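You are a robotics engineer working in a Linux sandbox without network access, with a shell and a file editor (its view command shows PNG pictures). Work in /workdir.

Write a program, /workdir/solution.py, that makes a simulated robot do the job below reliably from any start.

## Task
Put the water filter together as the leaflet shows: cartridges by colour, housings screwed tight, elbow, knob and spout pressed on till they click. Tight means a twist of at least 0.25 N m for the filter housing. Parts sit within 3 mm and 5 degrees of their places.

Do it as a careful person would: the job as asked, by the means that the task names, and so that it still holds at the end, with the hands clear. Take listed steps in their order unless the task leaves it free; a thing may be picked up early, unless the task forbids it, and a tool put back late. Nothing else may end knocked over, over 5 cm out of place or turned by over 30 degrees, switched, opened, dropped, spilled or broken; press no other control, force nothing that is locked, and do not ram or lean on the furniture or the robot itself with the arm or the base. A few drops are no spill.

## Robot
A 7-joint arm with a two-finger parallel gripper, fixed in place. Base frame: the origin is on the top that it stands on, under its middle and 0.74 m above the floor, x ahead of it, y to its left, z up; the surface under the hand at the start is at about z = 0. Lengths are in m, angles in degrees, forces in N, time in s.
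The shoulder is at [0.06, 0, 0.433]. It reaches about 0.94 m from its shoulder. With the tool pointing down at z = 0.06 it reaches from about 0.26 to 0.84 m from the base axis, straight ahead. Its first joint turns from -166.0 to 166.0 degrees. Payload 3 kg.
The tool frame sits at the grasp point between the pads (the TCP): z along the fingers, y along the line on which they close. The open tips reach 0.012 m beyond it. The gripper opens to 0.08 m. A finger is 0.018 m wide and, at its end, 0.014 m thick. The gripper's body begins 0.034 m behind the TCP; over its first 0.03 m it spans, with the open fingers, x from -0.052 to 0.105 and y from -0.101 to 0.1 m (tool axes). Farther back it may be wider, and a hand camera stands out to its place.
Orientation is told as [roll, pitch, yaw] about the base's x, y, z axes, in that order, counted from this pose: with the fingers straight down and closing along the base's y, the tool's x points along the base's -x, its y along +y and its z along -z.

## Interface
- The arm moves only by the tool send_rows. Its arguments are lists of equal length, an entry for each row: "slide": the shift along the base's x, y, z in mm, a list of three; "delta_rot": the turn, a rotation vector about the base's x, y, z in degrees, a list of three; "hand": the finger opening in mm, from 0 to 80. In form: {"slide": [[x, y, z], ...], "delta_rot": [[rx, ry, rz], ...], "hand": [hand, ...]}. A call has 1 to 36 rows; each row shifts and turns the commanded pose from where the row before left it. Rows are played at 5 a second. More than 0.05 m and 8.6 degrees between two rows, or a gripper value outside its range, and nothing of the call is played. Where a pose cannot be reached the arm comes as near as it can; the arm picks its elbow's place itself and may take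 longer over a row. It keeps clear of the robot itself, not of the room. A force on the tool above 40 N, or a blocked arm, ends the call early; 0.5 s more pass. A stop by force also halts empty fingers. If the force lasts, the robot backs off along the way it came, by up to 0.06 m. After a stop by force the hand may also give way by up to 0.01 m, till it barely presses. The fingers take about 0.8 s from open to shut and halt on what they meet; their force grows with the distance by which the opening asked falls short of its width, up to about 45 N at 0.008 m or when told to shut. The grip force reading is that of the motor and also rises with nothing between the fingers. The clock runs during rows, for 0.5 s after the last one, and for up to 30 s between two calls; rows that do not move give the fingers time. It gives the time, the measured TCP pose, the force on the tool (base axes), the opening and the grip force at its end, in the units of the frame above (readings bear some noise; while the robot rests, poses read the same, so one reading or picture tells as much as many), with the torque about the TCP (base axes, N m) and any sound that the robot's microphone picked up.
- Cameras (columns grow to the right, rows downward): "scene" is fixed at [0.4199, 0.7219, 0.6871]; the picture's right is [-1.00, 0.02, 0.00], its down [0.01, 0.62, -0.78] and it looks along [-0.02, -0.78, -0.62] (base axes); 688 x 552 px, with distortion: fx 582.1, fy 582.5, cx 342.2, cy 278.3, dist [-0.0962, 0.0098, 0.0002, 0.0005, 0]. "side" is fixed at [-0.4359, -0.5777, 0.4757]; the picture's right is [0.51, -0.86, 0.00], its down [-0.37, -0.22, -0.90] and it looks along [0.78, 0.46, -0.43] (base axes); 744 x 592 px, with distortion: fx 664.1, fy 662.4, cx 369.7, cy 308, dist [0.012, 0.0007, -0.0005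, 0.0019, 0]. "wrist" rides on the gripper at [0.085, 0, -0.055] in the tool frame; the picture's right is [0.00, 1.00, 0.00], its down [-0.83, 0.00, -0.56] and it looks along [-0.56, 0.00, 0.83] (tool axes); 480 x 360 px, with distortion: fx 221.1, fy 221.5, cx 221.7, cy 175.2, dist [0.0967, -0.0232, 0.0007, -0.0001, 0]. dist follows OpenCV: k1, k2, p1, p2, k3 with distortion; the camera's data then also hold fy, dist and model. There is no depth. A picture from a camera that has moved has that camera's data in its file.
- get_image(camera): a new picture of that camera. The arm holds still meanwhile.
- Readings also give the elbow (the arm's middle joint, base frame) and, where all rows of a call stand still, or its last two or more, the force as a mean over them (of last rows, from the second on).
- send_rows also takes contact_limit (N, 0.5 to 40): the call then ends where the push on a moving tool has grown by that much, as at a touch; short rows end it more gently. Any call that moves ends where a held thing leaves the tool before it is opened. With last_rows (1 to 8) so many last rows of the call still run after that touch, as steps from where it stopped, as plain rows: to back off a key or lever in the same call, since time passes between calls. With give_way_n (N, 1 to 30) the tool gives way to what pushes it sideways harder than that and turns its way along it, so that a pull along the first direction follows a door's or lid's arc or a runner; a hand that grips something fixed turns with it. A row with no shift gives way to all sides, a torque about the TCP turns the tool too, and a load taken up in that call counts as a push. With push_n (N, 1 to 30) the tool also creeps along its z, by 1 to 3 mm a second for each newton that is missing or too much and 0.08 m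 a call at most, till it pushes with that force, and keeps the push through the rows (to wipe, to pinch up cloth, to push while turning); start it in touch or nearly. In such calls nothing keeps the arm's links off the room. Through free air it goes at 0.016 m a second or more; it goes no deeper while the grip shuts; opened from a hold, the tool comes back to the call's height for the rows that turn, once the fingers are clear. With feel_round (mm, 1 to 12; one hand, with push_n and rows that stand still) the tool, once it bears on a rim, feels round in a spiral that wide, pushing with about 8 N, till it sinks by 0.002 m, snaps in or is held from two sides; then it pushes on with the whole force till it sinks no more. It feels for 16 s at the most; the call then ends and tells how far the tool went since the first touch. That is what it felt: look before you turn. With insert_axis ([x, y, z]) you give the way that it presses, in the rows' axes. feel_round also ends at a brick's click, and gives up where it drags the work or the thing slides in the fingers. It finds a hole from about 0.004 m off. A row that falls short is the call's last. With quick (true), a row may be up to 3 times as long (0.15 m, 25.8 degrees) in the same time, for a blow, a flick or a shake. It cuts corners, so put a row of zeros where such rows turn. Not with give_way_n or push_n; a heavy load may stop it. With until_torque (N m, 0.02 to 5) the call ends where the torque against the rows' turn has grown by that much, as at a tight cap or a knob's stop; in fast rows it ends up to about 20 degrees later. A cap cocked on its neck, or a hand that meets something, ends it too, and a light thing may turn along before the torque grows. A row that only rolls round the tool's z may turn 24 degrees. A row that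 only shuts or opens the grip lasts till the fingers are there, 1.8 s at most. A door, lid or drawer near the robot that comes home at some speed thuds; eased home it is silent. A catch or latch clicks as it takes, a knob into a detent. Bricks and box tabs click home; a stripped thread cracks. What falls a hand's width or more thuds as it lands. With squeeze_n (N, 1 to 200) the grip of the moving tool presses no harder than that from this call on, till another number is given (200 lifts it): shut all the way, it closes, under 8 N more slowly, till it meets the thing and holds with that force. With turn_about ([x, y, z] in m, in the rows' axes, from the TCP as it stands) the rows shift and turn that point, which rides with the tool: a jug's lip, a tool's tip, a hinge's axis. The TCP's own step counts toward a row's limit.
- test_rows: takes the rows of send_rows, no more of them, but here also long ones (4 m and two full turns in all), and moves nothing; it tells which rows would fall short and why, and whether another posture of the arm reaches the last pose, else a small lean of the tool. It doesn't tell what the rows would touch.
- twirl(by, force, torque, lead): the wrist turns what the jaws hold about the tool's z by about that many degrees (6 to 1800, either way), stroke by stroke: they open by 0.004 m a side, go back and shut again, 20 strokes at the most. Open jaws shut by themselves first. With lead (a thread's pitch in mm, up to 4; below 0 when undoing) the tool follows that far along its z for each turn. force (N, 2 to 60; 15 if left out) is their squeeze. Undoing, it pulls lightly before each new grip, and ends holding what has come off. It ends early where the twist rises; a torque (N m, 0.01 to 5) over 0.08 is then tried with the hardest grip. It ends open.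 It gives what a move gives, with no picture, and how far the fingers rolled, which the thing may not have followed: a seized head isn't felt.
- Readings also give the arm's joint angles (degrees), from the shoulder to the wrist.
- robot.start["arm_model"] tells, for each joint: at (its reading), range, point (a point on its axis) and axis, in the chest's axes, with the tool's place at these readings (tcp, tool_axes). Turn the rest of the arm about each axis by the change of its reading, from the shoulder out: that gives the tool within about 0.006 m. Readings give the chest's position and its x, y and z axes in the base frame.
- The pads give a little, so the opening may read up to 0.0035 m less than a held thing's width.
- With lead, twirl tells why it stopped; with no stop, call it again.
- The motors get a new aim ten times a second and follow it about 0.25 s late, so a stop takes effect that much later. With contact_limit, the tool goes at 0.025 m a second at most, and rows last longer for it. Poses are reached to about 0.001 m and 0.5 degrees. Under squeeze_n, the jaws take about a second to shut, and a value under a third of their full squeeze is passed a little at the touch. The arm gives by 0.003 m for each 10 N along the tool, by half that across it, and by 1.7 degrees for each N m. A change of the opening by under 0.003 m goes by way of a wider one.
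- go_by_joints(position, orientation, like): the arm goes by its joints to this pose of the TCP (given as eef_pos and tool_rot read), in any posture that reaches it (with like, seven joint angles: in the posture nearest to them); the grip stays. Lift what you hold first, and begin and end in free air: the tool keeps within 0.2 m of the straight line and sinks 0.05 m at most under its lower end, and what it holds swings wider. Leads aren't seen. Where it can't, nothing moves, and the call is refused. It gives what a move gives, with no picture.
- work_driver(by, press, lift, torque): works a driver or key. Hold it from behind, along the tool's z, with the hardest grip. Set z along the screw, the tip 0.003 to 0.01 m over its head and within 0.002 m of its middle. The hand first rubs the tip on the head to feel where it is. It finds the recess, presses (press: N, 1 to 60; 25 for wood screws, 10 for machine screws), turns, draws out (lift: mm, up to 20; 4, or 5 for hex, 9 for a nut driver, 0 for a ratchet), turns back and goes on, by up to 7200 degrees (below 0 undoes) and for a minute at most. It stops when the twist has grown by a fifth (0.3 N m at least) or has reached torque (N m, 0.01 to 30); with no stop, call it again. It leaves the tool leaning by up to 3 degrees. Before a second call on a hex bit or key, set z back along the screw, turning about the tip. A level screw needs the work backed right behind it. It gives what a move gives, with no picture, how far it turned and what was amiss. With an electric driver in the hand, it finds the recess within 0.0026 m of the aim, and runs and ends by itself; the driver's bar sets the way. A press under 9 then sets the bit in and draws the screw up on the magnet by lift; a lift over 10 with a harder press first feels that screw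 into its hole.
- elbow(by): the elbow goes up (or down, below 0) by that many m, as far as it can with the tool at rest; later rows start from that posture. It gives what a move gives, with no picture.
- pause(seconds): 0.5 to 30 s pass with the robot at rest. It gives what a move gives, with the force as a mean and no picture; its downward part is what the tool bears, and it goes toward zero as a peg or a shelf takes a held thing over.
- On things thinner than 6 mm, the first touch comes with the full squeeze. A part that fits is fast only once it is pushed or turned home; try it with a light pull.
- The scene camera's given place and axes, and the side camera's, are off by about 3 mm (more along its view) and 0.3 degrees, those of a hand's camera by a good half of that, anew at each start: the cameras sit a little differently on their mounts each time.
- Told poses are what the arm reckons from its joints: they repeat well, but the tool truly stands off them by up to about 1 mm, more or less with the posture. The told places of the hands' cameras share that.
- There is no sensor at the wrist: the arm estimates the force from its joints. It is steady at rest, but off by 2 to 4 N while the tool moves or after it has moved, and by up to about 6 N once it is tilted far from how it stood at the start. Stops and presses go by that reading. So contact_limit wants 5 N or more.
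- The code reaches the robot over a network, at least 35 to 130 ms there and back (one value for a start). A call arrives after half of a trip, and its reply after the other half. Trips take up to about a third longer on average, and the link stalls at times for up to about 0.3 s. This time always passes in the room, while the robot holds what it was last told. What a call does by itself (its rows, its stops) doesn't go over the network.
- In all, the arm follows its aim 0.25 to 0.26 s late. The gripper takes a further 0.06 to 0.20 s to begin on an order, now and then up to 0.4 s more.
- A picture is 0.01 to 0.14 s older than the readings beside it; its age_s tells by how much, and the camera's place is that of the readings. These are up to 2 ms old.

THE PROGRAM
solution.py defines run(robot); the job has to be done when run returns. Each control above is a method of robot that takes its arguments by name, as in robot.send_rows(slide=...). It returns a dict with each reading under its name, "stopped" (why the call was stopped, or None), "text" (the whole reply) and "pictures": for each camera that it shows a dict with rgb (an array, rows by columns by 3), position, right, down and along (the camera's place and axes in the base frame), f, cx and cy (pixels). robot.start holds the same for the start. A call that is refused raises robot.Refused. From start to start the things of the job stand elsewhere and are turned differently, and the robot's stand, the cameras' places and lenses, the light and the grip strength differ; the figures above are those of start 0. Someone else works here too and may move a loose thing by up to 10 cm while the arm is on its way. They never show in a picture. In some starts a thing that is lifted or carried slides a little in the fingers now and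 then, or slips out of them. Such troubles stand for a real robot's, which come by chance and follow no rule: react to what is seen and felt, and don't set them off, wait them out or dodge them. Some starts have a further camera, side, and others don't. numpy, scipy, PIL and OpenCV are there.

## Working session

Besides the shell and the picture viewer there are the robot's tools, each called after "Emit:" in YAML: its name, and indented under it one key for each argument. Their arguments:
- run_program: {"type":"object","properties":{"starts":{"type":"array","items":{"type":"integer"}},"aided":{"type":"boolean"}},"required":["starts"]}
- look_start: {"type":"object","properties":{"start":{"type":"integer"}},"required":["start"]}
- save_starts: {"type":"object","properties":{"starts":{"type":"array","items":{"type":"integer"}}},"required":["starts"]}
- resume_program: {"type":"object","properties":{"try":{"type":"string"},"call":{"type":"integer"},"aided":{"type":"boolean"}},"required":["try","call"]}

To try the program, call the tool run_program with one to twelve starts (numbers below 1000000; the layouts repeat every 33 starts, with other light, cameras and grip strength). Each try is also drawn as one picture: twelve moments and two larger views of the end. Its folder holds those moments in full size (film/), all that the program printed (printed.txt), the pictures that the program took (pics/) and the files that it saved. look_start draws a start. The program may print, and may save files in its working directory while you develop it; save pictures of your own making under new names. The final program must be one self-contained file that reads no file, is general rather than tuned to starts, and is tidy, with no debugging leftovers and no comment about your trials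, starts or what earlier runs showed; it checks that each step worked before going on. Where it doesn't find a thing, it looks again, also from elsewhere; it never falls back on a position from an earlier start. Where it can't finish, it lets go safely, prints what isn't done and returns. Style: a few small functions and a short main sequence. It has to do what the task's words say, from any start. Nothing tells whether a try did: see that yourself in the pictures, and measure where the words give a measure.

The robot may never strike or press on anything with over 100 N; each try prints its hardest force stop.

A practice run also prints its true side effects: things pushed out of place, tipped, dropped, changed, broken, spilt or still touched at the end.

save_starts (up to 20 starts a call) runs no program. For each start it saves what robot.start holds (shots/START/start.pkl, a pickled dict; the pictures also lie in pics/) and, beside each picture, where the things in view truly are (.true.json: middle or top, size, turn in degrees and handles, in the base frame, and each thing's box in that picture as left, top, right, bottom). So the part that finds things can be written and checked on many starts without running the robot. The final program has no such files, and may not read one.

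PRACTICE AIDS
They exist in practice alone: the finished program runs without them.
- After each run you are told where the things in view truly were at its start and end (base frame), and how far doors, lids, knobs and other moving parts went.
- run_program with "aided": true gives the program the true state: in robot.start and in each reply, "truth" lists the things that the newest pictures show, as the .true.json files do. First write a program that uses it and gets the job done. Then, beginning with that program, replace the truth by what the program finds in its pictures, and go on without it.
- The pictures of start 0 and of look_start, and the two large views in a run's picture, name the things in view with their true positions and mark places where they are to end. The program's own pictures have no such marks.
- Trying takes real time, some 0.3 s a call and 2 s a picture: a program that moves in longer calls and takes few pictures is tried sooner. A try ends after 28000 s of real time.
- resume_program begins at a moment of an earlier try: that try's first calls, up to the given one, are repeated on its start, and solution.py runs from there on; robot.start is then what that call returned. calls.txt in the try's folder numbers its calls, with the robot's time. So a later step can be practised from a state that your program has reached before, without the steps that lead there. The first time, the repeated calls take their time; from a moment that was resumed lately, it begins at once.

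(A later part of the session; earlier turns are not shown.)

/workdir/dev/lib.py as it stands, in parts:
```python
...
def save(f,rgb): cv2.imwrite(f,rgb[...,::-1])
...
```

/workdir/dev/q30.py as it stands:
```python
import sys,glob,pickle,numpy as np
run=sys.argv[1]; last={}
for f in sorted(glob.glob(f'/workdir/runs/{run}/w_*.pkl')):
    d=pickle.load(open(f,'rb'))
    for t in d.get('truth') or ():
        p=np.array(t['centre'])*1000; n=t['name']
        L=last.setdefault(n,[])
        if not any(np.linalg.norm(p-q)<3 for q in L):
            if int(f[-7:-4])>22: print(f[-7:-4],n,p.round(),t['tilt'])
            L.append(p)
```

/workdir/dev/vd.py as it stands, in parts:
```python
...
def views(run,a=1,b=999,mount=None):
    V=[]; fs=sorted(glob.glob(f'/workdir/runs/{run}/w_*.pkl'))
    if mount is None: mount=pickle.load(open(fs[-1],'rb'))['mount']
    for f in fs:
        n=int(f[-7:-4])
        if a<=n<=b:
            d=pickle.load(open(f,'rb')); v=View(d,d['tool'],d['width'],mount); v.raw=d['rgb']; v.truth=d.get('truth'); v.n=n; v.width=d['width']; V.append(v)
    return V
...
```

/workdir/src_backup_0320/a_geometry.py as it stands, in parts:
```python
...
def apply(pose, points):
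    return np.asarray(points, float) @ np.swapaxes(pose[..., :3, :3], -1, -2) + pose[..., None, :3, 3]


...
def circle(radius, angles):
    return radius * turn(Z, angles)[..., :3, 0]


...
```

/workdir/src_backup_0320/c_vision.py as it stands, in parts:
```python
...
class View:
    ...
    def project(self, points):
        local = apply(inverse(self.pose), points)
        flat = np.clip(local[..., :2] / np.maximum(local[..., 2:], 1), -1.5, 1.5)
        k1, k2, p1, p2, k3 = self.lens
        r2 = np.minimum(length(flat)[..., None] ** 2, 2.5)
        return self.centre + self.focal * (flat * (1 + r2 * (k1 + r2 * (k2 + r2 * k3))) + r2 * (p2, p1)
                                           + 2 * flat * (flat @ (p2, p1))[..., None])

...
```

Emit:
run_program:
  starts: [147,148,149,150,151,152,153,154,155,156,157,158]
  aided: true

```text
start 147: the program ran to its end; ended at 1603 s after 900 calls; force stops 0; side effects: none; picture: runs/027_start147/film.png
truly, at the start (base frame, m): filter base middle [0.363, -0.008, 0.032], turned 118.0 degrees; housing seal middle [0.154, -0.136, 0.018], turned -133.0 degrees; white sediment cartridge middle [0.554, 0.121, 0.048], turned 81.0 degrees; cartridge stopper middle [0.326, -0.451, 0.012], turned 39.0 degrees; housing seal middle [0.219, -0.198, 0.018], turned -133.0 degrees; black carbon cartridge middle [0.669, 0.009, 0.048], turned -72.0 degrees; cartridge stopper middle [0.38, -0.236, 0.012], turned 93.0 degrees; housing seal middle [0.284, -0.26, 0.018], turned -133.0 degrees; orange ceramic cartridge middle [0.465, 0.186, 0.048], turned -105.0 degrees; cartridge stopper middle [0.288, -0.142, 0.012], turned 95.0 degrees; inlet screen middle [0.127, -0.269, 0.022], turned -157.0 degrees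; filter housing middle [0.505, 0.342, 0.065], turned -61.0 degrees; filter housing middle [0.68, 0.183, 0.065], turned -114.0 degrees; filter housing middle [0.766, -0.063, 0.065], turned -180.0 degrees; swan neck spout middle [0.233, -0.336, 0.102], turned 137.0 degrees; flow knob middle [0.107, -0.417, 0.01], turned 27.0 degrees
truly, at the end (base frame, m): filter base middle [0.419, -0.027, 0.032], turned 80.0 degrees; housing seal middle [0.392, -0.11, 0.034], turned -98.0 degrees; white sediment cartridge middle [0.391, -0.109, 0.096], turned 71.0 degrees; cartridge stopper middle [0.419, 0.06, 0.146], turned 159.0 degrees; housing seal middle [0.406, -0.025, 0.034], turned -101.0 degrees; black carbon cartridge middle [0.405, -0.025, 0.096], turned -129.0 degrees; cartridge stopper middle [0.404, -0.025, 0.146], turned -167.0 degrees; housing seal middle [0.42, 0.06, 0.034], turned -79.0 degrees; orange ceramic cartridge middle [0.419, 0.06, 0.096], turned -118.0 degrees; cartridge stopper middle [0.391, -0.109, 0.146], turned 84.0 degrees; inlet screen middle [0.351, -0.143, 0.044], turned -151.0 degrees; filter housing middle [0.391, -0.109, 0.101], turned -108.0 degrees; filter housing middle [0.406, -0.025, 0.101], turned -135.0 degrees; filter housing middle [0.42, 0.06, 0.101], turned 86.0 degrees; inlet elbow middle [0.004, -0.315, 0.018], turned 31.0 degrees; swan neck spout middle [0.233, -0.336, 0.102], turned 136.0 degrees
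Attempt 1: the screen is not where it was.
Attempt 2: there is no way to grip the screen.
Attempt 3: there is no way to grip the screen.
Attempt 4: there is no way to grip the screen.
Attempt 5: there is no way to grip the screen.
Attempt 6: there is no way to grip the screen.
Attempt 7: there is no way to grip the screen.
Stopped, as too many attempts have failed. Not fitted: screen, elbow, knob, spout

start 148: the program ran to its end; ended at 1623 s after 931 calls; force stops 0; side effects: none; picture: runs/027_start148/film.png
truly, at the start (base frame, m): filter base middle [0.289, 0.265, 0.032], turned 3.0 degrees; housing seal middle [0.23, -0.046, 0.018], turned -82.0 degrees; white sediment cartridge middle [0.424, 0.447, 0.048], turned 130.0 degrees; cartridge stopper middle [0.269, -0.276, 0.012], turned 71.0 degrees; housing seal middle [0.319, -0.034, 0.018], turned -82.0 degrees; black carbon cartridge middle [0.352, 0.395, 0.048], turned 37.0 degrees; cartridge stopper middle [0.34, 0.124, 0.012], turned -149.0 degrees; housing seal middle [0.408, -0.022, 0.018], turned -82.0 degrees; orange ceramic cartridge middle [0.11, 0.45, 0.048], turned 43.0 degrees; cartridge stopper middle [0.509, -0.175, 0.012], turned 165.0 degrees; inlet screen middle [0.27, -0.153, 0.017], turned 145.0 degrees; filter housing middle [0.24, 0.48, 0.065], turned -65.0 degrees; filter housing middle [0.249, 0.588, 0.065], turned -102.0 degrees; filter housing middle [0.338, 0.551, 0.065], turned 107.0 degrees; swan neck spout middle [0.435, -0.11, 0.102], turned -172.0 degrees; flow knob middle [0.321, -0.162, 0.018], turned 60.0 degrees
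truly, at the end (base frame, m): filter base middle [0.271, 0.296, 0.032], turned -12.0 degrees; housing seal middle [0.189, 0.327, 0.034], turned -19.0 degrees; white sediment cartridge middle [0.19, 0.326, 0.096], turned -156.0 degrees; cartridge stopper middle [0.274, 0.31, 0.146], turned 171.0 degrees; housing seal middle [0.274, 0.31, 0.034], turned -16.0 degrees; black carbon cartridge middle [0.274, 0.309, 0.096], turned 33.0 degrees; cartridge stopper middle [0.19, 0.326, 0.146], turned -114.0 degrees; housing seal middle [0.358, 0.292, 0.034], turned 11.0 degrees; orange ceramic cartridge middle [0.359, 0.292, 0.096], turned -116.0 degrees; cartridge stopper middle [0.359, 0.292, 0.146], turned -108.0 degrees; inlet screen middle [0.127, 0.337, 0.052], turned 85.0 degrees; filter housing middle [0.19, 0.327, 0.101], turned 129.0 degrees; filter housing middle [0.358, 0.292, 0.101], turned -179.0 degrees; filter housing middle [0.274, 0.309, 0.101], turned 180.0 degrees; inlet elbow middle [0.129, 0.347, 0.063], turned -12.0 degrees; swan neck spout middle [0.415, 0.251, 0.123], turned -11.0 degrees
Attempt 1: the elbow has come off again.
Attempt 2: the elbow has come off again.
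The filter is put together.

start 149: the program ran to its end; ended at 1494 s after 868 calls; force stops 1, the hardest at 40 N; side effects: none; picture: runs/027_start149/film.png
truly, at the start (base frame, m): filter base middle [0.332, 0.213, 0.032], turned -84.0 degrees; housing seal middle [0.225, -0.052, 0.018], turned -90.0 degrees; white sediment cartridge middle [0.305, 0.446, 0.048], turned 64.0 degrees; cartridge stopper middle [0.261, -0.288, 0.012], turned -62.0 degrees; housing seal middle [0.315, -0.052, 0.018], turned -90.0 degrees; black carbon cartridge middle [0.387, 0.486, 0.048], turned 37.0 degrees; cartridge stopper middle [0.321, -0.295, 0.012], turned -121.0 degrees; housing seal middle [0.405, -0.052, 0.018], turned -90.0 degrees; orange ceramic cartridge middle [0.167, 0.434, 0.048], turned 63.0 degrees; cartridge stopper middle [0.461, 0.188, 0.012], turned 4.0 degrees; inlet screen middle [0.474, -0.128, 0.014], turned -153.0 degrees; filter housing middle [0.175, 0.579, 0.065], turned -146.0 degrees; filter housing middle [0.3, 0.548, 0.065], turned 93.0 degrees; filter housing middle [0.502, 0.467, 0.065], turned -109.0 degrees; inlet elbow middle [0.275, -0.208, 0.026], turned 168.0 degrees; swan neck spout middle [0.42, -0.142, 0.102], turned 180.0 degrees
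truly, at the end (base frame, m): filter base middle [0.348, 0.21, 0.032], turned -77.0 degrees; housing seal middle [0.343, 0.297, 0.034], turned -37.0 degrees; white sediment cartridge middle [0.342, 0.298, 0.096], turned -143.0 degrees; cartridge stopper middle [0.342, 0.298, 0.146], turned 108.0 degrees; housing seal middle [0.362, 0.214, 0.034], turned -87.0 degrees; black carbon cartridge middle [0.363, 0.214, 0.096], turned -11.0 degrees; cartridge stopper middle [0.362, 0.214, 0.146], turned 23.0 degrees; housing seal middle [0.381, 0.129, 0.034], turned -82.0 degrees; orange ceramic cartridge middle [0.382, 0.13, 0.096], turned -169.0 degrees; cartridge stopper middle [0.381, 0.13, 0.146], turned 20.0 degrees; inlet screen middle [0.326, 0.359, 0.052], turned -80.0 degrees; filter housing middle [0.343, 0.297, 0.101], turned 176.0 degrees; filter housing middle [0.362, 0.214, 0.101], turned 89.0 degrees; filter housing middle [0.382, 0.13, 0.101], turned -158.0 degrees; inlet elbow middle [0.335, 0.361, 0.063], turned -77.0 degrees; swan neck spout middle [0.369, 0.061, 0.123], turned -77.0 degrees
Attempt 1: the seal can't be set down in this grip.
Attempt 1: the arm was stopped: the held thing left the tool; the commanded pose is now the measured one.
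The filter is put together.

start 150: the program ran to its end; ended at 1367 s after 778 calls; force stops 0; side effects: none; picture: runs/027_start150/film.png
truly, at the start (base frame, m): filter base middle [0.392, 0.012, 0.032], turned -135.0 degrees; housing seal middle [0.193, -0.125, 0.018], turned -135.0 degrees; white sediment cartridge middle [0.606, 0.158, 0.048], turned 44.0 degrees; cartridge stopper middle [0.144, -0.364, 0.012], turned 68.0 degrees; housing seal middle [0.257, -0.189, 0.018], turned -135.0 degrees; black carbon cartridge middle [0.573, -0.061, 0.048], turned -85.0 degrees; cartridge stopper middle [0.352, -0.35, 0.012], turned 67.0 degrees; housing seal middle [0.32, -0.253, 0.018], turned -135.0 degrees; orange ceramic cartridge middle [0.547, 0.181, 0.048], turned 53.0 degrees; cartridge stopper middle [0.153, -0.239, 0.02], turned -148.0 degrees; inlet screen middle [0.018, -0.148, 0.014], turned -88.0 degrees; filter housing middle [0.601, 0.32, 0.065], turned 142.0 degrees; filter housing middle [0.695, 0.217, 0.065], turned -112.0 degrees; filter housing middle [0.741, 0.079, 0.065], turned -139.0 degrees; inlet elbow middle [0.09, -0.312, 0.018], turned -85.0 degrees; swan neck spout middle [0.267, -0.327, 0.102], turned 135.0 degrees
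truly, at the end (base frame, m): filter base middle [0.443, -0.021, 0.032], turned -128.0 degrees; housing seal middle [0.506, 0.038, 0.034], turned -12.0 degrees; white sediment cartridge middle [0.506, 0.039, 0.096], turned 41.0 degrees; cartridge stopper middle [0.453, -0.03, 0.146], turned 175.0 degrees; housing seal middle [0.453, -0.03, 0.034], turned -86.0 degrees; black carbon cartridge middle [0.453, -0.03, 0.096], turned -140.0 degrees; cartridge stopper middle [0.401, -0.097, 0.146], turned 91.0 degrees; housing seal middle [0.401, -0.098, 0.034], turned -140.0 degrees; orange ceramic cartridge middle [0.401, -0.097, 0.096], turned 44.0 degrees; cartridge stopper middle [0.506, 0.038, 0.146], turned -65.0 degrees; inlet screen middle [0.543, 0.091, 0.052], turned 48.0 degrees; filter housing middle [0.506, 0.039, 0.101], turned 108.0 degrees; filter housing middle [0.454, -0.029, 0.101], turned -31.0 degrees; filter housing middle [0.401, -0.098, 0.101], turned 72.0 degrees; inlet elbow middle [0.551, 0.085, 0.063], turned -128.0 degrees; swan neck spout middle [0.339, -0.132, 0.123], turned -126.0 degrees
The filter is put together.

start 151: the program ran to its end; ended at 1950 s after 1509 calls; force stops 0; side effects: filter housing1 is still touched; picture: runs/027_start151/film.png
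truly, at the start (base frame, m): filter base middle [0.322, -0.091, 0.032], turned -140.0 degrees; housing seal middle [0.089, -0.203, 0.018], turned -140.0 degrees; white sediment cartridge middle [0.512, 0.07, 0.048], turned -48.0 degrees; cartridge stopper middle [0.109, -0.536, 0.012], turned 108.0 degrees; housing seal middle [0.147, -0.272, 0.018], turned -140.0 degrees; black carbon cartridge middle [0.545, -0.037, 0.048], turned 136.0 degrees; cartridge stopper middle [0.391, -0.522, 0.012], turned 80.0 degrees; housing seal middle [0.205, -0.34, 0.018], turned -140.0 degrees; orange ceramic cartridge middle [0.315, 0.089, 0.048], turned 140.0 degrees; cartridge stopper middle [0.262, -0.411, 0.012], turned -120.0 degrees; inlet screen middle [0.126, -0.354, 0.022], turned 134.0 degrees; filter housing middle [0.42, 0.155, 0.065], turned -63.0 degrees; filter housing middle [0.589, 0.1, 0.065], turned -18.0 degrees; filter housing middle [0.673, 0.031, 0.065], turned 93.0 degrees; inlet elbow middle [-0.069, -0.355, 0.018], turned 64.0 degrees; swan neck spout middle [0.146, -0.41, 0.102], turned 130.0 degrees
truly, at the end (base frame, m): filter base middle [0.377, -0.132, 0.032], turned -117.0 degrees; housing seal middle [0.428, -0.061, 0.034], turned -85.0 degrees; white sediment cartridge middle [0.429, -0.061, 0.096], turned 118.0 degrees; cartridge stopper middle [0.39, -0.138, 0.146], turned 146.0 degrees; housing seal middle [0.389, -0.138, 0.034], turned -118.0 degrees; black carbon cartridge middle [0.39, -0.138, 0.096], turned 126.0 degrees; cartridge stopper middle [0.35, -0.215, 0.146], turned -137.0 degrees; housing seal middle [0.35, -0.215, 0.034], turned -99.0 degrees; orange ceramic cartridge middle [0.351, -0.215, 0.096], turned 71.0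 degrees; cartridge stopper middle [0.429, -0.061, 0.146], turned -154.0 degrees; inlet screen middle [0.126, -0.354, 0.022], turned 134.0 degrees; filter housing middle [0.428, -0.061, 0.101], turned -88.0 degrees; filter housing middle [0.58, 0.113, 0.073], turned -72.0 degrees; filter housing middle [0.673, 0.031, 0.065], turned 93.0 degrees; inlet elbow middle [-0.069, -0.355, 0.018], turned 64.0 degrees; swan neck spout middle [0.146, -0.41, 0.102], turned 130.0 degrees
Attempt 1: the black cartridge does not go in.
Attempt 2: the black cartridge does not go in.
Attempt 3: the black cartridge does not go in.
Attempt 4: the black cartridge does not go in.
Attempt 5: the black cartridge does not go in.
Attempt 6: the black cartridge does not go in.
Attempt 1: the hand fell short.
Attempt 2: the housing does not go in.
crash RuntimeError('dev time')

start 152: the program ran to its end; ended at 1400 s after 812 calls; force stops 0; side effects: none; picture: runs/027_start152/film.png
truly, at the start (base frame, m): filter base middle [0.232, 0.139, 0.032], turned 106.0 degrees; housing seal middle [0.157, -0.15, 0.018], turned -86.0 degrees; white sediment cartridge middle [0.422, 0.38, 0.048], turned 154.0 degrees; cartridge stopper middle [0.462, -0.127, 0.012], turned -136.0 degrees; housing seal middle [0.246, -0.144, 0.018], turned -86.0 degrees; black carbon cartridge middle [0.426, 0.28, 0.048], turned -21.0 degrees; cartridge stopper middle [0.29, -0.375, 0.012], turned -133.0 degrees; housing seal middle [0.336, -0.138, 0.018], turned -86.0 degrees; orange ceramic cartridge middle [0.132, 0.369, 0.048], turned 6.0 degrees; cartridge stopper middle [0.457, 0.079, 0.012], turned -24.0 degrees; inlet screen middle [0.452, -0.315, 0.014], turned -95.0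 degrees; filter housing middle [0.181, 0.468, 0.065], turned 79.0 degrees; filter housing middle [0.298, 0.484, 0.065], turned 160.0 degrees; filter housing middle [0.5, 0.437, 0.065], turned 8.0 degrees; inlet elbow middle [0.221, -0.283, 0.026], turned -176.0 degrees; swan neck spout middle [0.357, -0.227, 0.102], turned -176.0 degrees
truly, at the end (base frame, m): filter base middle [0.327, 0.24, 0.032], turned 130.0 degrees; housing seal middle [0.371, 0.165, 0.034], turned -45.0 degrees; white sediment cartridge middle [0.371, 0.165, 0.096], turned -49.0 degrees; cartridge stopper middle [0.316, 0.231, 0.146], turned -58.0 degrees; housing seal middle [0.317, 0.231, 0.034], turned -42.0 degrees; black carbon cartridge middle [0.316, 0.231, 0.096], turned 45.0 degrees; cartridge stopper middle [0.262, 0.297, 0.146], turned 7.0 degrees; housing seal middle [0.261, 0.297, 0.034], turned -108.0 degrees; orange ceramic cartridge middle [0.261, 0.297, 0.096], turned -11.0 degrees; cartridge stopper middle [0.371, 0.165, 0.146], turned 24.0 degrees; inlet screen middle [0.414, 0.117, 0.052], turned -52.0 degrees; filter housing middle [0.371, 0.165, 0.101], turned -125.0 degrees; filter housing middle [0.316, 0.231, 0.101], turned 169.0 degrees; filter housing middle [0.261, 0.297, 0.101], turned 95.0 degrees; inlet elbow middle [0.407, 0.112, 0.063], turned 130.0 degrees; swan neck spout middle [0.242, 0.364, 0.123], turned 129.0 degrees
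The filter is put together.

start 153: the program ran to its end; ended at 1918 s after 1206 calls; force stops 1, the hardest at 40 N; side effects: none; picture: runs/027_start153/film.png
truly, at the start (base frame, m): filter base middle [0.244, 0.15, 0.032], turned -92.0 degrees; housing seal middle [0.175, -0.102, 0.018], turned -90.0 degrees; white sediment cartridge middle [0.228, 0.4, 0.048], turned 175.0 degrees; cartridge stopper middle [0.054, -0.196, 0.012], turned 161.0 degrees; housing seal middle [0.265, -0.102, 0.018], turned -90.0 degrees; black carbon cartridge middle [0.309, 0.392, 0.048], turned 109.0 degrees; cartridge stopper middle [0.359, 0.157, 0.012], turned 25.0 degrees; housing seal middle [0.355, -0.102, 0.018], turned -90.0 degrees; orange ceramic cartridge middle [0.069, 0.284, 0.048], turned -86.0 degrees; cartridge stopper middle [0.323, -0.325, 0.012], turned 87.0 degrees; inlet screen middle [0.537, -0.177, 0.014], turned 103.0 degrees; filter housing middle [0.084, 0.441, 0.065], turned -120.0 degrees; filter housing middle [0.232, 0.496, 0.065], turned -159.0 degrees; filter housing middle [0.335, 0.489, 0.065], turned -57.0 degrees; inlet elbow middle [0.242, -0.315, 0.018], turned 44.0 degrees; swan neck spout middle [0.37, -0.192, 0.102], turned 180.0 degrees
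truly, at the end (base frame, m): filter base middle [0.221, 0.316, 0.032], turned -47.0 degrees; housing seal middle [0.173, 0.388, 0.034], turned 30.0 degrees; white sediment cartridge middle [0.172, 0.389, 0.096], turned -171.0 degrees; cartridge stopper middle [0.172, 0.389, 0.146], turned -50.0 degrees; housing seal middle [0.231, 0.326, 0.034], turned 22.0 degrees; black carbon cartridge middle [0.231, 0.325, 0.096], turned 160.0 degrees; cartridge stopper middle [0.231, 0.325, 0.146], turned 118.0 degrees; housing seal middle [0.29, 0.262, 0.034], turned -59.0 degrees; orange ceramic cartridge middle [0.289, 0.262, 0.096], turned -155.0 degrees; cartridge stopper middle [0.289, 0.262, 0.146], turned -147.0 degrees; inlet screen middle [0.128, 0.434, 0.052], turned -98.0 degrees; filter housing middle [0.172, 0.388, 0.101], turned -122.0 degrees; filter housing middle [0.231, 0.325, 0.101], turned 68.0 degrees; filter housing middle [0.289, 0.262, 0.101], turned 80.0 degrees; inlet elbow middle [0.134, 0.44, 0.063], turned -47.0 degrees; swan neck spout middle [0.313, 0.195, 0.123], turned -45.0 degrees
Attempt 1: the seal can't be set down in this grip.
Attempt 2: the seal does not go in.
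Attempt 3: the seal does not go in.
Attempt 4: the hand was stopped: stopped in row 1: the held thing left the tool; the commanded pose is now the measured one.
The filter is put together.

start 154: the program ran to its end; ended at 2031 s after 1327 calls; force stops 0; side effects: none; picture: runs/027_start154/film.png
truly, at the start (base frame, m): filter base middle [0.306, 0.103, 0.032], turned 93.0 degrees; housing seal middle [0.225, -0.152, 0.018], turned -90.0 degrees; white sediment cartridge middle [0.346, 0.325, 0.048], turned -101.0 degrees; cartridge stopper middle [0.309, -0.376, 0.012], turned 7.0 degrees; housing seal middle [0.315, -0.152, 0.018], turned -90.0 degrees; black carbon cartridge middle [0.435, 0.352, 0.048], turned 2.0 degrees; cartridge stopper middle [0.489, -0.162, 0.012], turned 146.0 degrees; housing seal middle [0.405, -0.152, 0.018], turned -90.0 degrees; orange ceramic cartridge middle [0.16, 0.309, 0.048], turned -5.0 degrees; cartridge stopper middle [0.458, 0.037, 0.012], turned 130.0 degrees; inlet screen middle [0.472, -0.308, 0.014], turned -135.0 degrees; filter housing middle [0.174, 0.441, 0.065], turned -2.0 degrees; filter housing middle [0.3, 0.415, 0.065], turned -9.0 degrees; filter housing middle [0.426, 0.471, 0.065], turned -147.0 degrees; inlet elbow middle [0.253, -0.283, 0.026], turned -179.0 degrees; swan neck spout middle [0.42, -0.242, 0.102], turned 180.0 degrees
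truly, at the end (base frame, m): filter base middle [0.41, 0.093, 0.032], turned 93.0 degrees; housing seal middle [0.401, 0.007, 0.034], turned -74.0 degrees; white sediment cartridge middle [0.401, 0.006, 0.096], turned -73.0 degrees; cartridge stopper middle [0.401, 0.007, 0.146], turned 106.0 degrees; housing seal middle [0.396, 0.093, 0.034], turned -85.0 degrees; black carbon cartridge middle [0.397, 0.092, 0.096], turned -76.0 degrees; cartridge stopper middle [0.397, 0.092, 0.146], turned 115.0 degrees; housing seal middle [0.392, 0.178, 0.034], turned -103.0 degrees; orange ceramic cartridge middle [0.392, 0.178, 0.096], turned -11.0 degrees; cartridge stopper middle [0.392, 0.178, 0.146], turned 149.0 degrees; inlet screen middle [0.406, -0.057, 0.052], turned -132.0 degrees; filter housing middle [0.401, 0.007, 0.101], turned -137.0 degrees; filter housing middle [0.396, 0.093, 0.101], turned -47.0 degrees; filter housing middle [0.392, 0.178, 0.101], turned -172.0 degrees; inlet elbow middle [0.397, -0.058, 0.063], turned 93.0 degrees; swan neck spout middle [0.46, -0.279, 0.013], turned -179.0 degrees
Attempt 1: the spout does not go in.
crash RuntimeError('dev time')

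start 155: the program ran to its end; ended at 1939 s after 1215 calls; force stops 0; side effects: none; picture: runs/027_start155/film.png
truly, at the start (base frame, m): filter base middle [0.291, -0.024, 0.032], turned -140.0 degrees; housing seal middle [0.081, -0.159, 0.018], turned -137.0 degrees; white sediment cartridge middle [0.47, 0.108, 0.048], turned 153.0 degrees; cartridge stopper middle [0.348, -0.232, 0.012], turned 69.0 degrees; housing seal middle [0.142, -0.225, 0.018], turned -137.0 degrees; black carbon cartridge middle [0.643, 0.029, 0.048], turned 137.0 degrees; cartridge stopper middle [0.086, -0.472, 0.012], turned 56.0 degrees; housing seal middle [0.204, -0.291, 0.018], turned -137.0 degrees; orange ceramic cartridge middle [0.328, 0.206, 0.048], turned -168.0 degrees; cartridge stopper middle [0.442, -0.083, 0.012], turned -34.0 degrees; inlet screen middle [0.415, -0.195, 0.014], turned -159.0 degrees; filter housing middle [0.474, 0.237, 0.065], turned -15.0 degrees; filter housing middle [0.575, 0.194, 0.065], turned -108.0 degrees; filter housing middle [0.753, 0.141, 0.065], turned -112.0 degrees; inlet elbow middle [-0.128, -0.272, 0.018], turned 81.0 degrees; swan neck spout middle [0.148, -0.363, 0.102], turned 133.0 degrees
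truly, at the end (base frame, m): filter base middle [0.441, -0.018, 0.032], turned -135.0 degrees; housing seal middle [0.511, 0.034, 0.034], turned -95.0 degrees; white sediment cartridge middle [0.511, 0.033, 0.096], turned -130.0 degrees; cartridge stopper middle [0.45, -0.028, 0.146], turned -179.0 degrees; housing seal middle [0.45, -0.028, 0.034], turned -88.0 degrees; black carbon cartridge middle [0.45, -0.028, 0.096], turned 102.0 degrees; cartridge stopper middle [0.39, -0.089, 0.146], turned 165.0 degrees; housing seal middle [0.389, -0.089, 0.034], turned -145.0 degrees; orange ceramic cartridge middle [0.39, -0.089, 0.096], turned 155.0 degrees; cartridge stopper middle [0.512, 0.033, 0.146], turned -42.0 degrees; inlet screen middle [0.555, 0.081, 0.052], turned -142.0 degrees; filter housing middle [0.511, 0.033, 0.101], turned -93.0 degrees; filter housing middle [0.45, -0.028, 0.101], turned -117.0 degrees; filter housing middle [0.39, -0.089, 0.101], turned 62.0 degrees; inlet elbow middle [0.561, 0.074, 0.063], turned -135.0 degrees; swan neck spout middle [0.143, -0.364, 0.014], turned -147.0 degrees
Attempt 1: the spout does not go in.
crash RuntimeError('dev time')

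start 156: the program ran to its end; ended at 1422 s after 791 calls; force stops 0; side effects: none; picture: runs/027_start156/film.png
truly, at the start (base frame, m): filter base middle [0.38, 0.29, 0.032], turned 79.0 degrees; housing seal middle [0.225, 0.048, 0.018], turned -90.0 degrees; white sediment cartridge middle [0.351, 0.544, 0.048], turned -49.0 degrees; cartridge stopper middle [0.217, 0.169, 0.012], turned -30.0 degrees; housing seal middle [0.315, 0.048, 0.018], turned -90.0 degrees; black carbon cartridge middle [0.448, 0.55, 0.048], turned 166.0 degrees; cartridge stopper middle [0.387, -0.174, 0.012], turned 51.0 degrees; housing seal middle [0.405, 0.048, 0.018], turned -90.0 degrees; orange ceramic cartridge middle [0.211, 0.424, 0.048], turned -79.0 degrees; cartridge stopper middle [0.17, -0.166, 0.012], turned 110.0 degrees; inlet screen middle [0.272, -0.024, 0.022], turned -50.0 degrees; filter housing middle [0.238, 0.528, 0.065], turned -135.0 degrees; filter housing middle [0.328, 0.679, 0.065], turned -111.0 degrees; filter housing middle [0.494, 0.626, 0.065], turned 178.0 degrees; inlet elbow middle [0.273, -0.126, 0.018], turned 20.0 degrees; swan neck spout middle [0.42, -0.042, 0.102], turned 180.0 degrees
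truly, at the end (base frame, m): filter base middle [0.379, 0.289, 0.032], turned 79.0 degrees; housing seal middle [0.349, 0.207, 0.034], turned -44.0 degrees; white sediment cartridge middle [0.349, 0.207, 0.096], turned -169.0 degrees; cartridge stopper middle [0.366, 0.291, 0.146], turned 13.0 degrees; housing seal middle [0.366, 0.291, 0.034], turned -83.0 degrees; black carbon cartridge middle [0.366, 0.291, 0.096], turned -72.0 degrees; cartridge stopper middle [0.383, 0.376, 0.146], turned -129.0 degrees; housing seal middle [0.382, 0.375, 0.034], turned -100.0 degrees; orange ceramic cartridge middle [0.383, 0.376, 0.096], turned 101.0 degrees; cartridge stopper middle [0.349, 0.207, 0.146], turned 175.0 degrees; inlet screen middle [0.338, 0.144, 0.052], turned -62.0 degrees; filter housing middle [0.349, 0.207, 0.101], turned 166.0 degrees; filter housing middle [0.366, 0.291, 0.101], turned 106.0 degrees; filter housing middle [0.382, 0.376, 0.101], turned -111.0 degrees; inlet elbow middle [0.329, 0.146, 0.063], turned 78.0 degrees; swan neck spout middle [0.423, 0.433, 0.123], turned 78.0 degrees
The filter is put together.

start 157: the program ran to its end; ended at 1343 s after 775 calls; force stops 0; side effects: none; picture: runs/027_start157/film.png
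truly, at the start (base frame, m): filter base middle [0.298, 0.398, 0.032], turned -97.0 degrees; housing seal middle [0.225, 0.148, 0.018], turned -90.0 degrees; white sediment cartridge middle [0.166, 0.586, 0.048], turned 168.0 degrees; cartridge stopper middle [0.094, 0.436, 0.012], turned -103.0 degrees; housing seal middle [0.315, 0.148, 0.018], turned -90.0 degrees; black carbon cartridge middle [0.464, 0.536, 0.048], turned 35.0 degrees; cartridge stopper middle [0.355, 0.039, 0.02], turned 176.0 degrees; housing seal middle [0.405, 0.148, 0.018], turned -90.0 degrees; orange ceramic cartridge middle [0.096, 0.523, 0.048], turned 28.0 degrees; cartridge stopper middle [0.457, 0.296, 0.012], turned -99.0 degrees; inlet screen middle [0.256, -0.073, 0.014], turned 164.0 degrees; filter housing middle [0.233, 0.729, 0.065], turned 80.0 degrees; filter housing middle [0.331, 0.771, 0.065], turned -116.0 degrees; filter housing middle [0.393, 0.66, 0.065], turned 84.0 degrees; inlet elbow middle [0.182, -0.039, 0.018], turned 70.0 degrees; swan neck spout middle [0.42, 0.058, 0.102], turned 180.0 degrees
truly, at the end (base frame, m): filter base middle [0.299, 0.397, 0.032], turned -97.0 degrees; housing seal middle [0.324, 0.481, 0.034], turned -38.0 degrees; white sediment cartridge middle [0.324, 0.48, 0.096], turned -4.0 degrees; cartridge stopper middle [0.313, 0.395, 0.146], turned -91.0 degrees; housing seal middle [0.313, 0.395, 0.034], turned -49.0 degrees; black carbon cartridge middle [0.313, 0.395, 0.096], turned -84.0 degrees; cartridge stopper middle [0.324, 0.48, 0.146], turned 156.0 degrees; housing seal middle [0.303, 0.31, 0.034], turned 2.0 degrees; orange ceramic cartridge middle [0.302, 0.31, 0.096], turned -42.0 degrees; cartridge stopper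 middle [0.302, 0.31, 0.146], turned -67.0 degrees; inlet screen middle [0.329, 0.544, 0.052], turned -146.0 degrees; filter housing middle [0.313, 0.395, 0.101], turned 136.0 degrees; filter housing middle [0.302, 0.31, 0.101], turned 36.0 degrees; filter housing middle [0.323, 0.48, 0.101], turned 54.0 degrees; inlet elbow middle [0.338, 0.543, 0.063], turned -97.0 degrees; swan neck spout middle [0.266, 0.249, 0.123], turned -96.0 degrees
The filter is put together.

start 158: the program ran to its end; ended at 1332 s after 768 calls; force stops 0; side effects: none; picture: runs/027_start158/film.png
truly, at the start (base frame, m): filter base middle [0.339, 0.394, 0.032], turned -83.0 degrees; housing seal middle [0.225, 0.148, 0.018], turned -90.0 degrees; white sediment cartridge middle [0.335, 0.648, 0.048], turned 88.0 degrees; cartridge stopper middle [0.193, 0.318, 0.012], turned 175.0 degrees; housing seal middle [0.315, 0.148, 0.018], turned -90.0 degrees; black carbon cartridge middle [0.522, 0.657, 0.048], turned -2.0 degrees; cartridge stopper middle [0.492, 0.075, 0.012], turned 159.0 degrees; housing seal middle [0.405, 0.148, 0.018], turned -90.0 degrees; orange ceramic cartridge middle [0.155, 0.556, 0.048], turned 95.0 degrees; cartridge stopper middle [0.462, 0.248, 0.012], turned 166.0 degrees; inlet screen middle [0.464, -0.082, 0.014], turned -93.0 degrees; filter housing middle [0.203, 0.714, 0.065], turned 94.0 degrees; filter housing middle [0.282, 0.758, 0.065], turned -88.0 degrees; filter housing middle [0.44, 0.76, 0.065], turned -61.0 degrees; inlet elbow middle [0.244, -0.057, 0.018], turned -57.0 degrees; swan neck spout middle [0.42, 0.058, 0.102], turned 180.0 degrees
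truly, at the end (base frame, m): filter base middle [0.338, 0.394, 0.032], turned -83.0 degrees; housing seal middle [0.342, 0.48, 0.034], turned -31.0 degrees; white sediment cartridge middle [0.343, 0.481, 0.096], turned -144.0 degrees; cartridge stopper middle [0.343, 0.48, 0.146], turned 167.0 degrees; housing seal middle [0.353, 0.395, 0.034], turned -46.0 degrees; black carbon cartridge middle [0.353, 0.395, 0.096], turned 56.0 degrees; cartridge stopper middle [0.353, 0.395, 0.146], turned -164.0 degrees; housing seal middle [0.363, 0.31, 0.034], turned -58.0 degrees; orange ceramic cartridge middle [0.363, 0.31, 0.096], turned 145.0 degrees; cartridge stopper middle [0.363, 0.31, 0.146], turned -168.0 degrees; inlet screen middle [0.332, 0.544, 0.052], turned -14.0 degrees; filter housing middle [0.342, 0.481, 0.101], turned -79.0 degrees; filter housing middle [0.352, 0.395, 0.101], turned 167.0 degrees; filter housing middle [0.363, 0.31, 0.101], turned 105.0 degrees; inlet elbow middle [0.341, 0.545, 0.063], turned -84.0 degrees; swan neck spout middle [0.342, 0.243, 0.123], turned -83.0 degrees
The filter is put together.
```

```bash
cd /workdir/dev; export OMP_NUM_THREADS=1; for s in 154 155; do echo == $s; n=$(grep -n ">> pick  <spout" ../runs/027_start$s/log.txt | head -1 | cut -d: -f1); tail -n +$((n-8)) ../runs/027_start$s/log.txt | grep -v "refit_\|view" | sed 's/stopped in row \([0-9]*\): F changed by as much.*/STOP\1/' | cut -c1-150 | head -36; python3 q30.py 027_start$s | grep spout; done; cat q16.py
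```

```text
== 154
1427.1 #789 go_b dq 12 | p 421.5 -264.2 243.7 r 0 6 89 F -0 -0 -1 w 19.8
1428.5 #792 send -0.4 -7.1 -59.3 n3 | p 420.7 -271.8 184.6 r 0 6 90 F -0 -0 0 w 19.8
1430.7 #794 send 0.3 -2.3 -25.1 n7 | p 420.8 -273.8 159.4 r 0 6 90 F -1 -2 0 w 19.8
1431.7 #795 send 0.0 0.0 0.0 n1 | p 420.8 -273.8 159.6 r 0 6 90 F -1 -2 0 w 9.6
1432.9 #796 send 0.0 0.0 30.0 n3 | p 420.6 -273.2 188.8 r 0 6 90 F -2 -1 -2 w 9.6
1434.7 #797 send 0.4 7.2 70.4 n6 | p 420.5 -266.4 259.8 r 0 6 90 F 0 -1 -1 w 9.6
1434.7 >> pick  <spout 420.2 -279.0 14.6 lean 1.5 yaw 89.9 L0.49> 1.3 0.0 145.0 lean 5.0 yaw 0.0 9.30 -18.3 2.3 -17.4 149.7 -11.2 24.9 -115.0  ->  (1s
1437.9 #798 go_b dq 0 | p 521.7 -5.2 306.1 r -1 2 46 F -1 -1 -1 w 9.6
1440.4 #799 go_b dq 7 | p 433.1 278.1 358.9 r 0 6 4 F 0 -0 0 w 9.6
1441.6 #800 go_b dq 1 | p 391.0 242.5 280.6 r -0 5 3 F -0 -2 -0 w 9.6
1441.6    base 410.7 93.3 -0.4 lean 0.0 yaw -267.1
1441.6    held -10.3 0.1 145.8 lean 388.6 242.2 134.4 lean 0.3 yaw 3.0
1443.3 #803 send -6.1 -0.4 -68.8 n4 | p 384.6 242.2 211.7 r 0 5 3 F 0 -2 -2 w 9.6
1443.3    base 410.7 93.3 -0.4 lean 0.0 yaw -267.1
1443.3    held -14.0 -0.1 144.2 lean 387.0 242.4 66.8 lean 1.5 yaw 3.2
1444.4 #805 send 0.2 -0.1 -6.2 n1 | p 385.1 242.2 205.8 r 0 6 2 F -0 1 -1 w 9.6
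1445.6 #806 send -0.7 -0.1 -4.3 n3 | p 384.7 242.0 200.9 r 0 6 2 F -0 1 1 w 9.6
1447.3 #807 send -0.0 0.3 -21.4 n11 | p 385.1 242.1 196.8 r 0 6 2 F 0 -0 1 w 9.6 STOP6
1448.2 #808 send 0.0 0.0 13.7 n1 | p 384.4 242.0 210.4 r 0 6 2 F -1 0 -2 w 9.6
1448.2    base 410.7 93.3 -0.4 lean 0.0 yaw -267.1
1448.2    held -13.6 -0.2 143.4 lean 382.7 241.7 66.4 lean 0.1 yaw 2.8
1449.3 #810 send 0.4 0.1 -5.8 n1 | p 384.6 242.2 204.1 r 0 6 2 F -2 -1 -1 w 9.6
1450.3 #811 send 0.4 0.2 -3.5 n2 | p 385.2 242.5 201.1 r 0 6 2 F -1 -1 -1 w 9.6
1452.3 #812 send -0.2 -0.1 -22.5 n12 | p 386.3 243.1 196.9 r 0 6 2 F 1 0 1 w 9.6 STOP6
1453.1 #813 send 0.0 0.0 12.7 n1 | p 385.5 242.7 209.1 r 0 6 2 F -0 -0 -2 w 9.6
1453.9 #814 send -3.0 -0.7 -4.5 n1 | p 382.4 241.3 204.8 r 0 6 2 F -0 -1 -2 w 9.6
1455.1 #815 send 0.3 1.0 -4.2 n3 | p 382.6 242.7 200.6 r 0 6 2 F -2 -1 -1 w 9.6
1456.9 #816 send 0.1 -0.4 -22.0 n11 | p 383.5 243.1 196.9 r 0 6 2 F -1 -1 0 w 9.6 STOP6
1457.7 #817 send 0.0 0.0 12.7 n1 | p 382.6 242.8 209.2 r 0 6 2 F -0 -0 -1 w 9.6
1458.5 #818 send 4.5 -0.6 -4.6 n1 | p 387.3 242.1 205.1 r 0 6 2 F 0 -0 0 w 9.6
1459.7 #819 send 0.0 0.4 -4.5 n3 | p 387.1 242.2 200.4 r 0 6 2 F -2 -1 -1 w 9.6
1461.5 #820 send 0.2 0.3 -21.8 n11 | p 387.7 242.5 196.5 r 0 6 2 F 0 0 -1 w 9.6 STOP6
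1462.3 #821 send 0.0 0.0 13.1 n1 | p 386.8 242.2 209.4 r 0 6 2 F -0 0 -1 w 9.6
1463.1 #822 send -1.9 -2.1 -4.8 n1 | p 385.4 239.6 204.4 r 1 6 3 F 1 0 0 w 9.6
1464.3 #823 send -1.0 -1.0 -3.8 n3 | p 384.5 239.4 200.8 r 1 6 3 F -1 -0 -1 w 9.6
1466.2 #824 send -0.1 -0.8 -22.2 n12 | p 384.9 239.6 196.6 r 1 6 3 F 1 -2 2 w 9.6 STOP6
189 swan neck spout [424. 244. 224.] 1
190 swan neck spout [418. 244. 155.] 1
191 swan neck spout [416. 243. 153.] 2
192 swan neck spout [416. 244. 148.] 12
193 swan neck spout [ 436. -290.  197.] 20
194 swan neck spout [ 433. -288.  124.] 21
195 swan neck spout [ 460. -279.   13.] 96
== 155
1515.0 #860 go_b dq 16 | p 103.4 -402.9 240.5 r -0 -18 42 F -1 0 -0 w 20.6
1516.4 #863 send 14.5 11.9 -56.7 n3 | p 117.5 -391.0 184.5 r -0 -18 42 F -1 0 1 w 20.6
1518.5 #865 send 6.3 5.2 -24.4 n7 | p 124.5 -386.2 159.0 r -0 -18 43 F -0 0 -1 w 20.6
1519.5 #866 send 0.0 0.0 0.0 n1 | p 124.5 -386.3 160.1 r -0 -18 43 F -1 0 -1 w 9.3
1520.7 #867 send 0.0 0.0 30.0 n3 | p 123.9 -386.5 190.5 r -0 -18 42 F 0 0 -3 w 9.3
1522.5 #868 send -15.7 -14.7 66.0 n6 | p 108.1 -400.7 255.9 r 0 -19 42 F -1 2 -1 w 9.3
1522.5 >> pick  <spout 120.9 -388.9 15.3 lean 1.7 yaw 42.3 L0.46> -0.0 0.0 144.8 lean 20.0 yaw 0.0 9.30 -117.3 2.4 29.1 146.8 18.7 44.5 -145.0  ->  (1
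1526.1 #869 go_b dq 1 | p 274.7 -305.3 266.3 r 0 -19 89 F -0 2 -1 w 9.3
1527.8 #870 go_b dq 1 | p 365.9 -154.3 277.0 r 0 -20 135 F -0 0 -2 w 9.3
1527.8    base 440.9 -17.5 -0.2 lean 0.0 yaw -135.1
1527.8    held 62.5 0.3 137.3 lean 373.2 -162.6 126.5 lean 4.2 yaw -226.3
1529.5 #873 send -17.1 16.9 -60.3 n4 | p 348.7 -137.6 215.6 r -0 -24 136 F -3 1 -2 w 9.3
1529.5    base 440.9 -17.5 -0.2 lean 0.0 yaw -135.1
1529.5    held 54.8 -0.3 134.1 lean 345.3 -133.6 70.9 lean 2.2 yaw -224.3
1530.5 #875 send 0.1 0.5 -9.9 n1 | p 348.7 -137.3 206.0 r 0 -22 136 F -0 1 -1 w 9.3
1531.7 #876 send 0.0 -0.4 -4.3 n3 | p 349.1 -137.6 202.2 r 0 -22 136 F 0 3 -1 w 9.3
1533.0 #877 send -0.7 -0.1 -22.5 n12 | p 349.4 -137.6 200.1 r 0 -22 136 F -0 1 1 w 9.3 STOP4
1533.8 #878 send 0.0 0.0 12.0 n1 | p 348.9 -137.4 211.8 r 0 -22 136 F -2 2 -1 w 9.3
1533.8    base 440.9 -17.5 -0.2 lean 0.0 yaw -135.1
1533.8    held 54.7 0.0 134.0 lean 348.9 -137.5 67.0 lean 0.1 yaw -224.7
1534.9 #880 send -0.2 0.3 -4.8 n1 | p 349.3 -137.2 207.4 r 0 -22 135 F -1 4 0 w 9.3
1536.1 #881 send -0.4 1.1 -4.4 n3 | p 348.2 -136.0 203.1 r 0 -22 135 F -0 2 -1 w 9.3
1537.5 #882 send 0.7 -0.1 -23.5 n12 | p 349.5 -136.5 200.8 r 0 -22 135 F -1 1 0 w 9.3 STOP4
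1538.3 #883 send 0.0 0.0 12.0 n1 | p 348.5 -136.0 212.3 r 0 -22 135 F -1 3 -3 w 9.3
1539.0 #884 send 1.9 -2.8 -4.5 n1 | p 350.2 -139.2 208.6 r 0 -22 135 F -0 3 -1 w 9.3
1540.3 #885 send 0.1 0.1 -4.8 n3 | p 351.0 -139.5 203.4 r 0 -22 135 F -0 2 -2 w 9.3
1541.8 #886 send -0.9 0.6 -23.8 n12 | p 351.2 -139.9 200.3 r 0 -22 135 F -1 2 -2 w 9.3 STOP5
1542.6 #887 send 0.0 0.0 12.0 n1 | p 349.9 -139.2 212.7 r 0 -22 135 F -2 2 -1 w 9.3
1543.4 #888 send -2.8 3.7 -5.4 n1 | p 347.3 -135.8 206.7 r 0 -22 135 F 0 0 -0 w 9.3
1544.4 #889 send 0.2 -0.2 -3.4 n2 | p 347.6 -135.8 203.9 r 0 -22 135 F -2 2 -1 w 9.3
1546.0 #890 send -0.4 -0.2 -24.3 n13 | p 348.3 -136.5 200.7 r 0 -22 135 F -1 4 -0 w 9.3 STOP5
1547.0 #891 send 0.0 0.0 12.0 n1 | p 347.4 -135.5 212.8 r 0 -22 135 F -1 3 -2 w 9.3
1547.8 #892 send 2.7 -0.2 -5.1 n1 | p 351.0 -135.5 207.2 r 0 -22 135 F -1 4 2 w 9.3
1548.8 #893 send -0.4 -0.7 -3.5 n2 | p 350.5 -137.3 204.0 r 0 -22 135 F -1 3 -1 w 9.3
1550.2 #894 send -0.3 1.1 -24.4 n13 | p 350.4 -136.4 200.8 r 0 -22 135 F -0 3 0 w 9.3 STOP5
1551.0 #895 send 0.0 0.0 12.0 n1 | p 350.0 -136.3 212.6 r 0 -22 135 F 0 1 -2 w 9.3
202 swan neck spout [ 344. -133.  215.] 5
203 swan neck spout [ 323. -113.  157.] 1
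204 swan neck spout [ 325. -115.  151.] 3
206 swan neck spout [ 121. -387.  190.] 7
207 swan neck spout [ 119. -363.  123.] 7
208 swan neck spout [ 120. -363.  111.] 7
209 swan neck spout [ 143. -364.   14.] 85
from vd import *
import re
N=0
for run in sorted(glob.glob('/workdir/runs/02[35]*')):
    L=open(run+'/log.txt').read().split('\n'); run=run.split('/')[-1]; cur=None
    for i,l in enumerate(L):
        if ' view ' in l and '#' in l: n=int(l.split()[-1]); 
        m=re.search(r'\| p (\S+) (\S+) (\S+) r (\S+) (\S+) (\S+) .* w (\S+)',l)
        if '>> pick  <' in l and 'base' not in l:
            name=l.split('<')[1].split()[0]; d=pickle.load(open(f'/workdir/runs/{run}/w_{n:03d}.pkl','rb'))
            key={'white':'white','black':'black','orange':'orange','housing':'filter housing','seal':'seal'}.get(name,name)
            T=[t for t in d['truth'] if key in t['name']]
            # tool at the grip: the pose two rows before
            G=[re.search(r'\| p (\S+) (\S+) (\S+) r',x) for x in L[max(0,i-6):i] if 'send 0.0 0.0 0.0 n1' in x]
            cur=None
            if T and G:
                tool=d['tool'].copy(); tool[:3,3]=[float(x) for x in G[-1].groups()]
                t=min(T,key=lambda t:length(np.array(t['centre'])*1000-tool[:3,3])); cur=(name,key,apply(inverse(tool),[np.array(t['centre'])*1000])[0],t.get('tilt'),180-lean(tool)); N+=1; first=True
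        if cur and '   held ' in l and first:
            first=False
            d=pickle.load(open(f'/workdir/runs/{run}/w_{n:03d}.pkl','rb')); T=[t for t in d['truth'] if cur[1] in t['name']]
            if T:
                t=min(T,key=lambda t:length(np.array(t['centre'])*1000-d['tool'][:3,3])); p=apply(inverse(d['tool']),[np.array(t['centre'])*1000])[0]
                dw=d['tool'][:3,:3]@(p-cur[2]); 
                if length((p-cur[2])[::2])>2.8 or t.get('tilt',0)>3.5: print(run[-3:],n,cur[0],'pitch %.0f'%cur[4],'in tool',cur[2].round(0),'change',(p-cur[2]).round(1),'dz %.1f'%dw[2],'tilt',cur[3],'->',t.get('tilt'),'est lean',l.split()[-3])
print(N)
```

```bash
cd /workdir/dev; export OMP_NUM_THREADS=1; cat > q38.py <<'E'
from vd import *
ims=[]
for run,ns,held in (('027_start154',(189,190,191),[(-10.3,.1,145.8),(-14,-.1,144.2),(-13.6,-.2,143.4)]),('027_start155',(202,203,204),[(62.5,.3,137.3),(54.8,-.3,134.1),(54.7,0,134)])):
    for v,h in zip(views(run,ns[0],ns[-1]),held):
        im=cv2.resize(v.raw,None,fx=2,fy=2,interpolation=cv2.INTER_CUBIC)
        p=v.project(apply(v.tool,[h]))[0]*2; cv2.circle(im,tuple(p.astype(int).tolist()),2,(255,0,0),-1)
        y=int(np.clip(p[1]-150,0,220)); ims.append(im[y:y+500,300:600]); print(v.n,[ (np.array(t['centre'])*1000,t['tilt']) for t in v.truth if 'spout' in t['name']])
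save('/workdir/tmp/a.png',np.hstack(ims))
E
python3 q38.py
```

```text
189 [(array([424., 244., 224.]), 1)]
190 [(array([418., 244., 155.]), 1)]
191 [(array([416., 243., 153.]), 2)]
202 [(array([ 344., -133.,  215.]), 5)]
203 [(array([ 323., -113.,  157.]), 1)]
204 [(array([ 325., -115.,  151.]), 3)]
```

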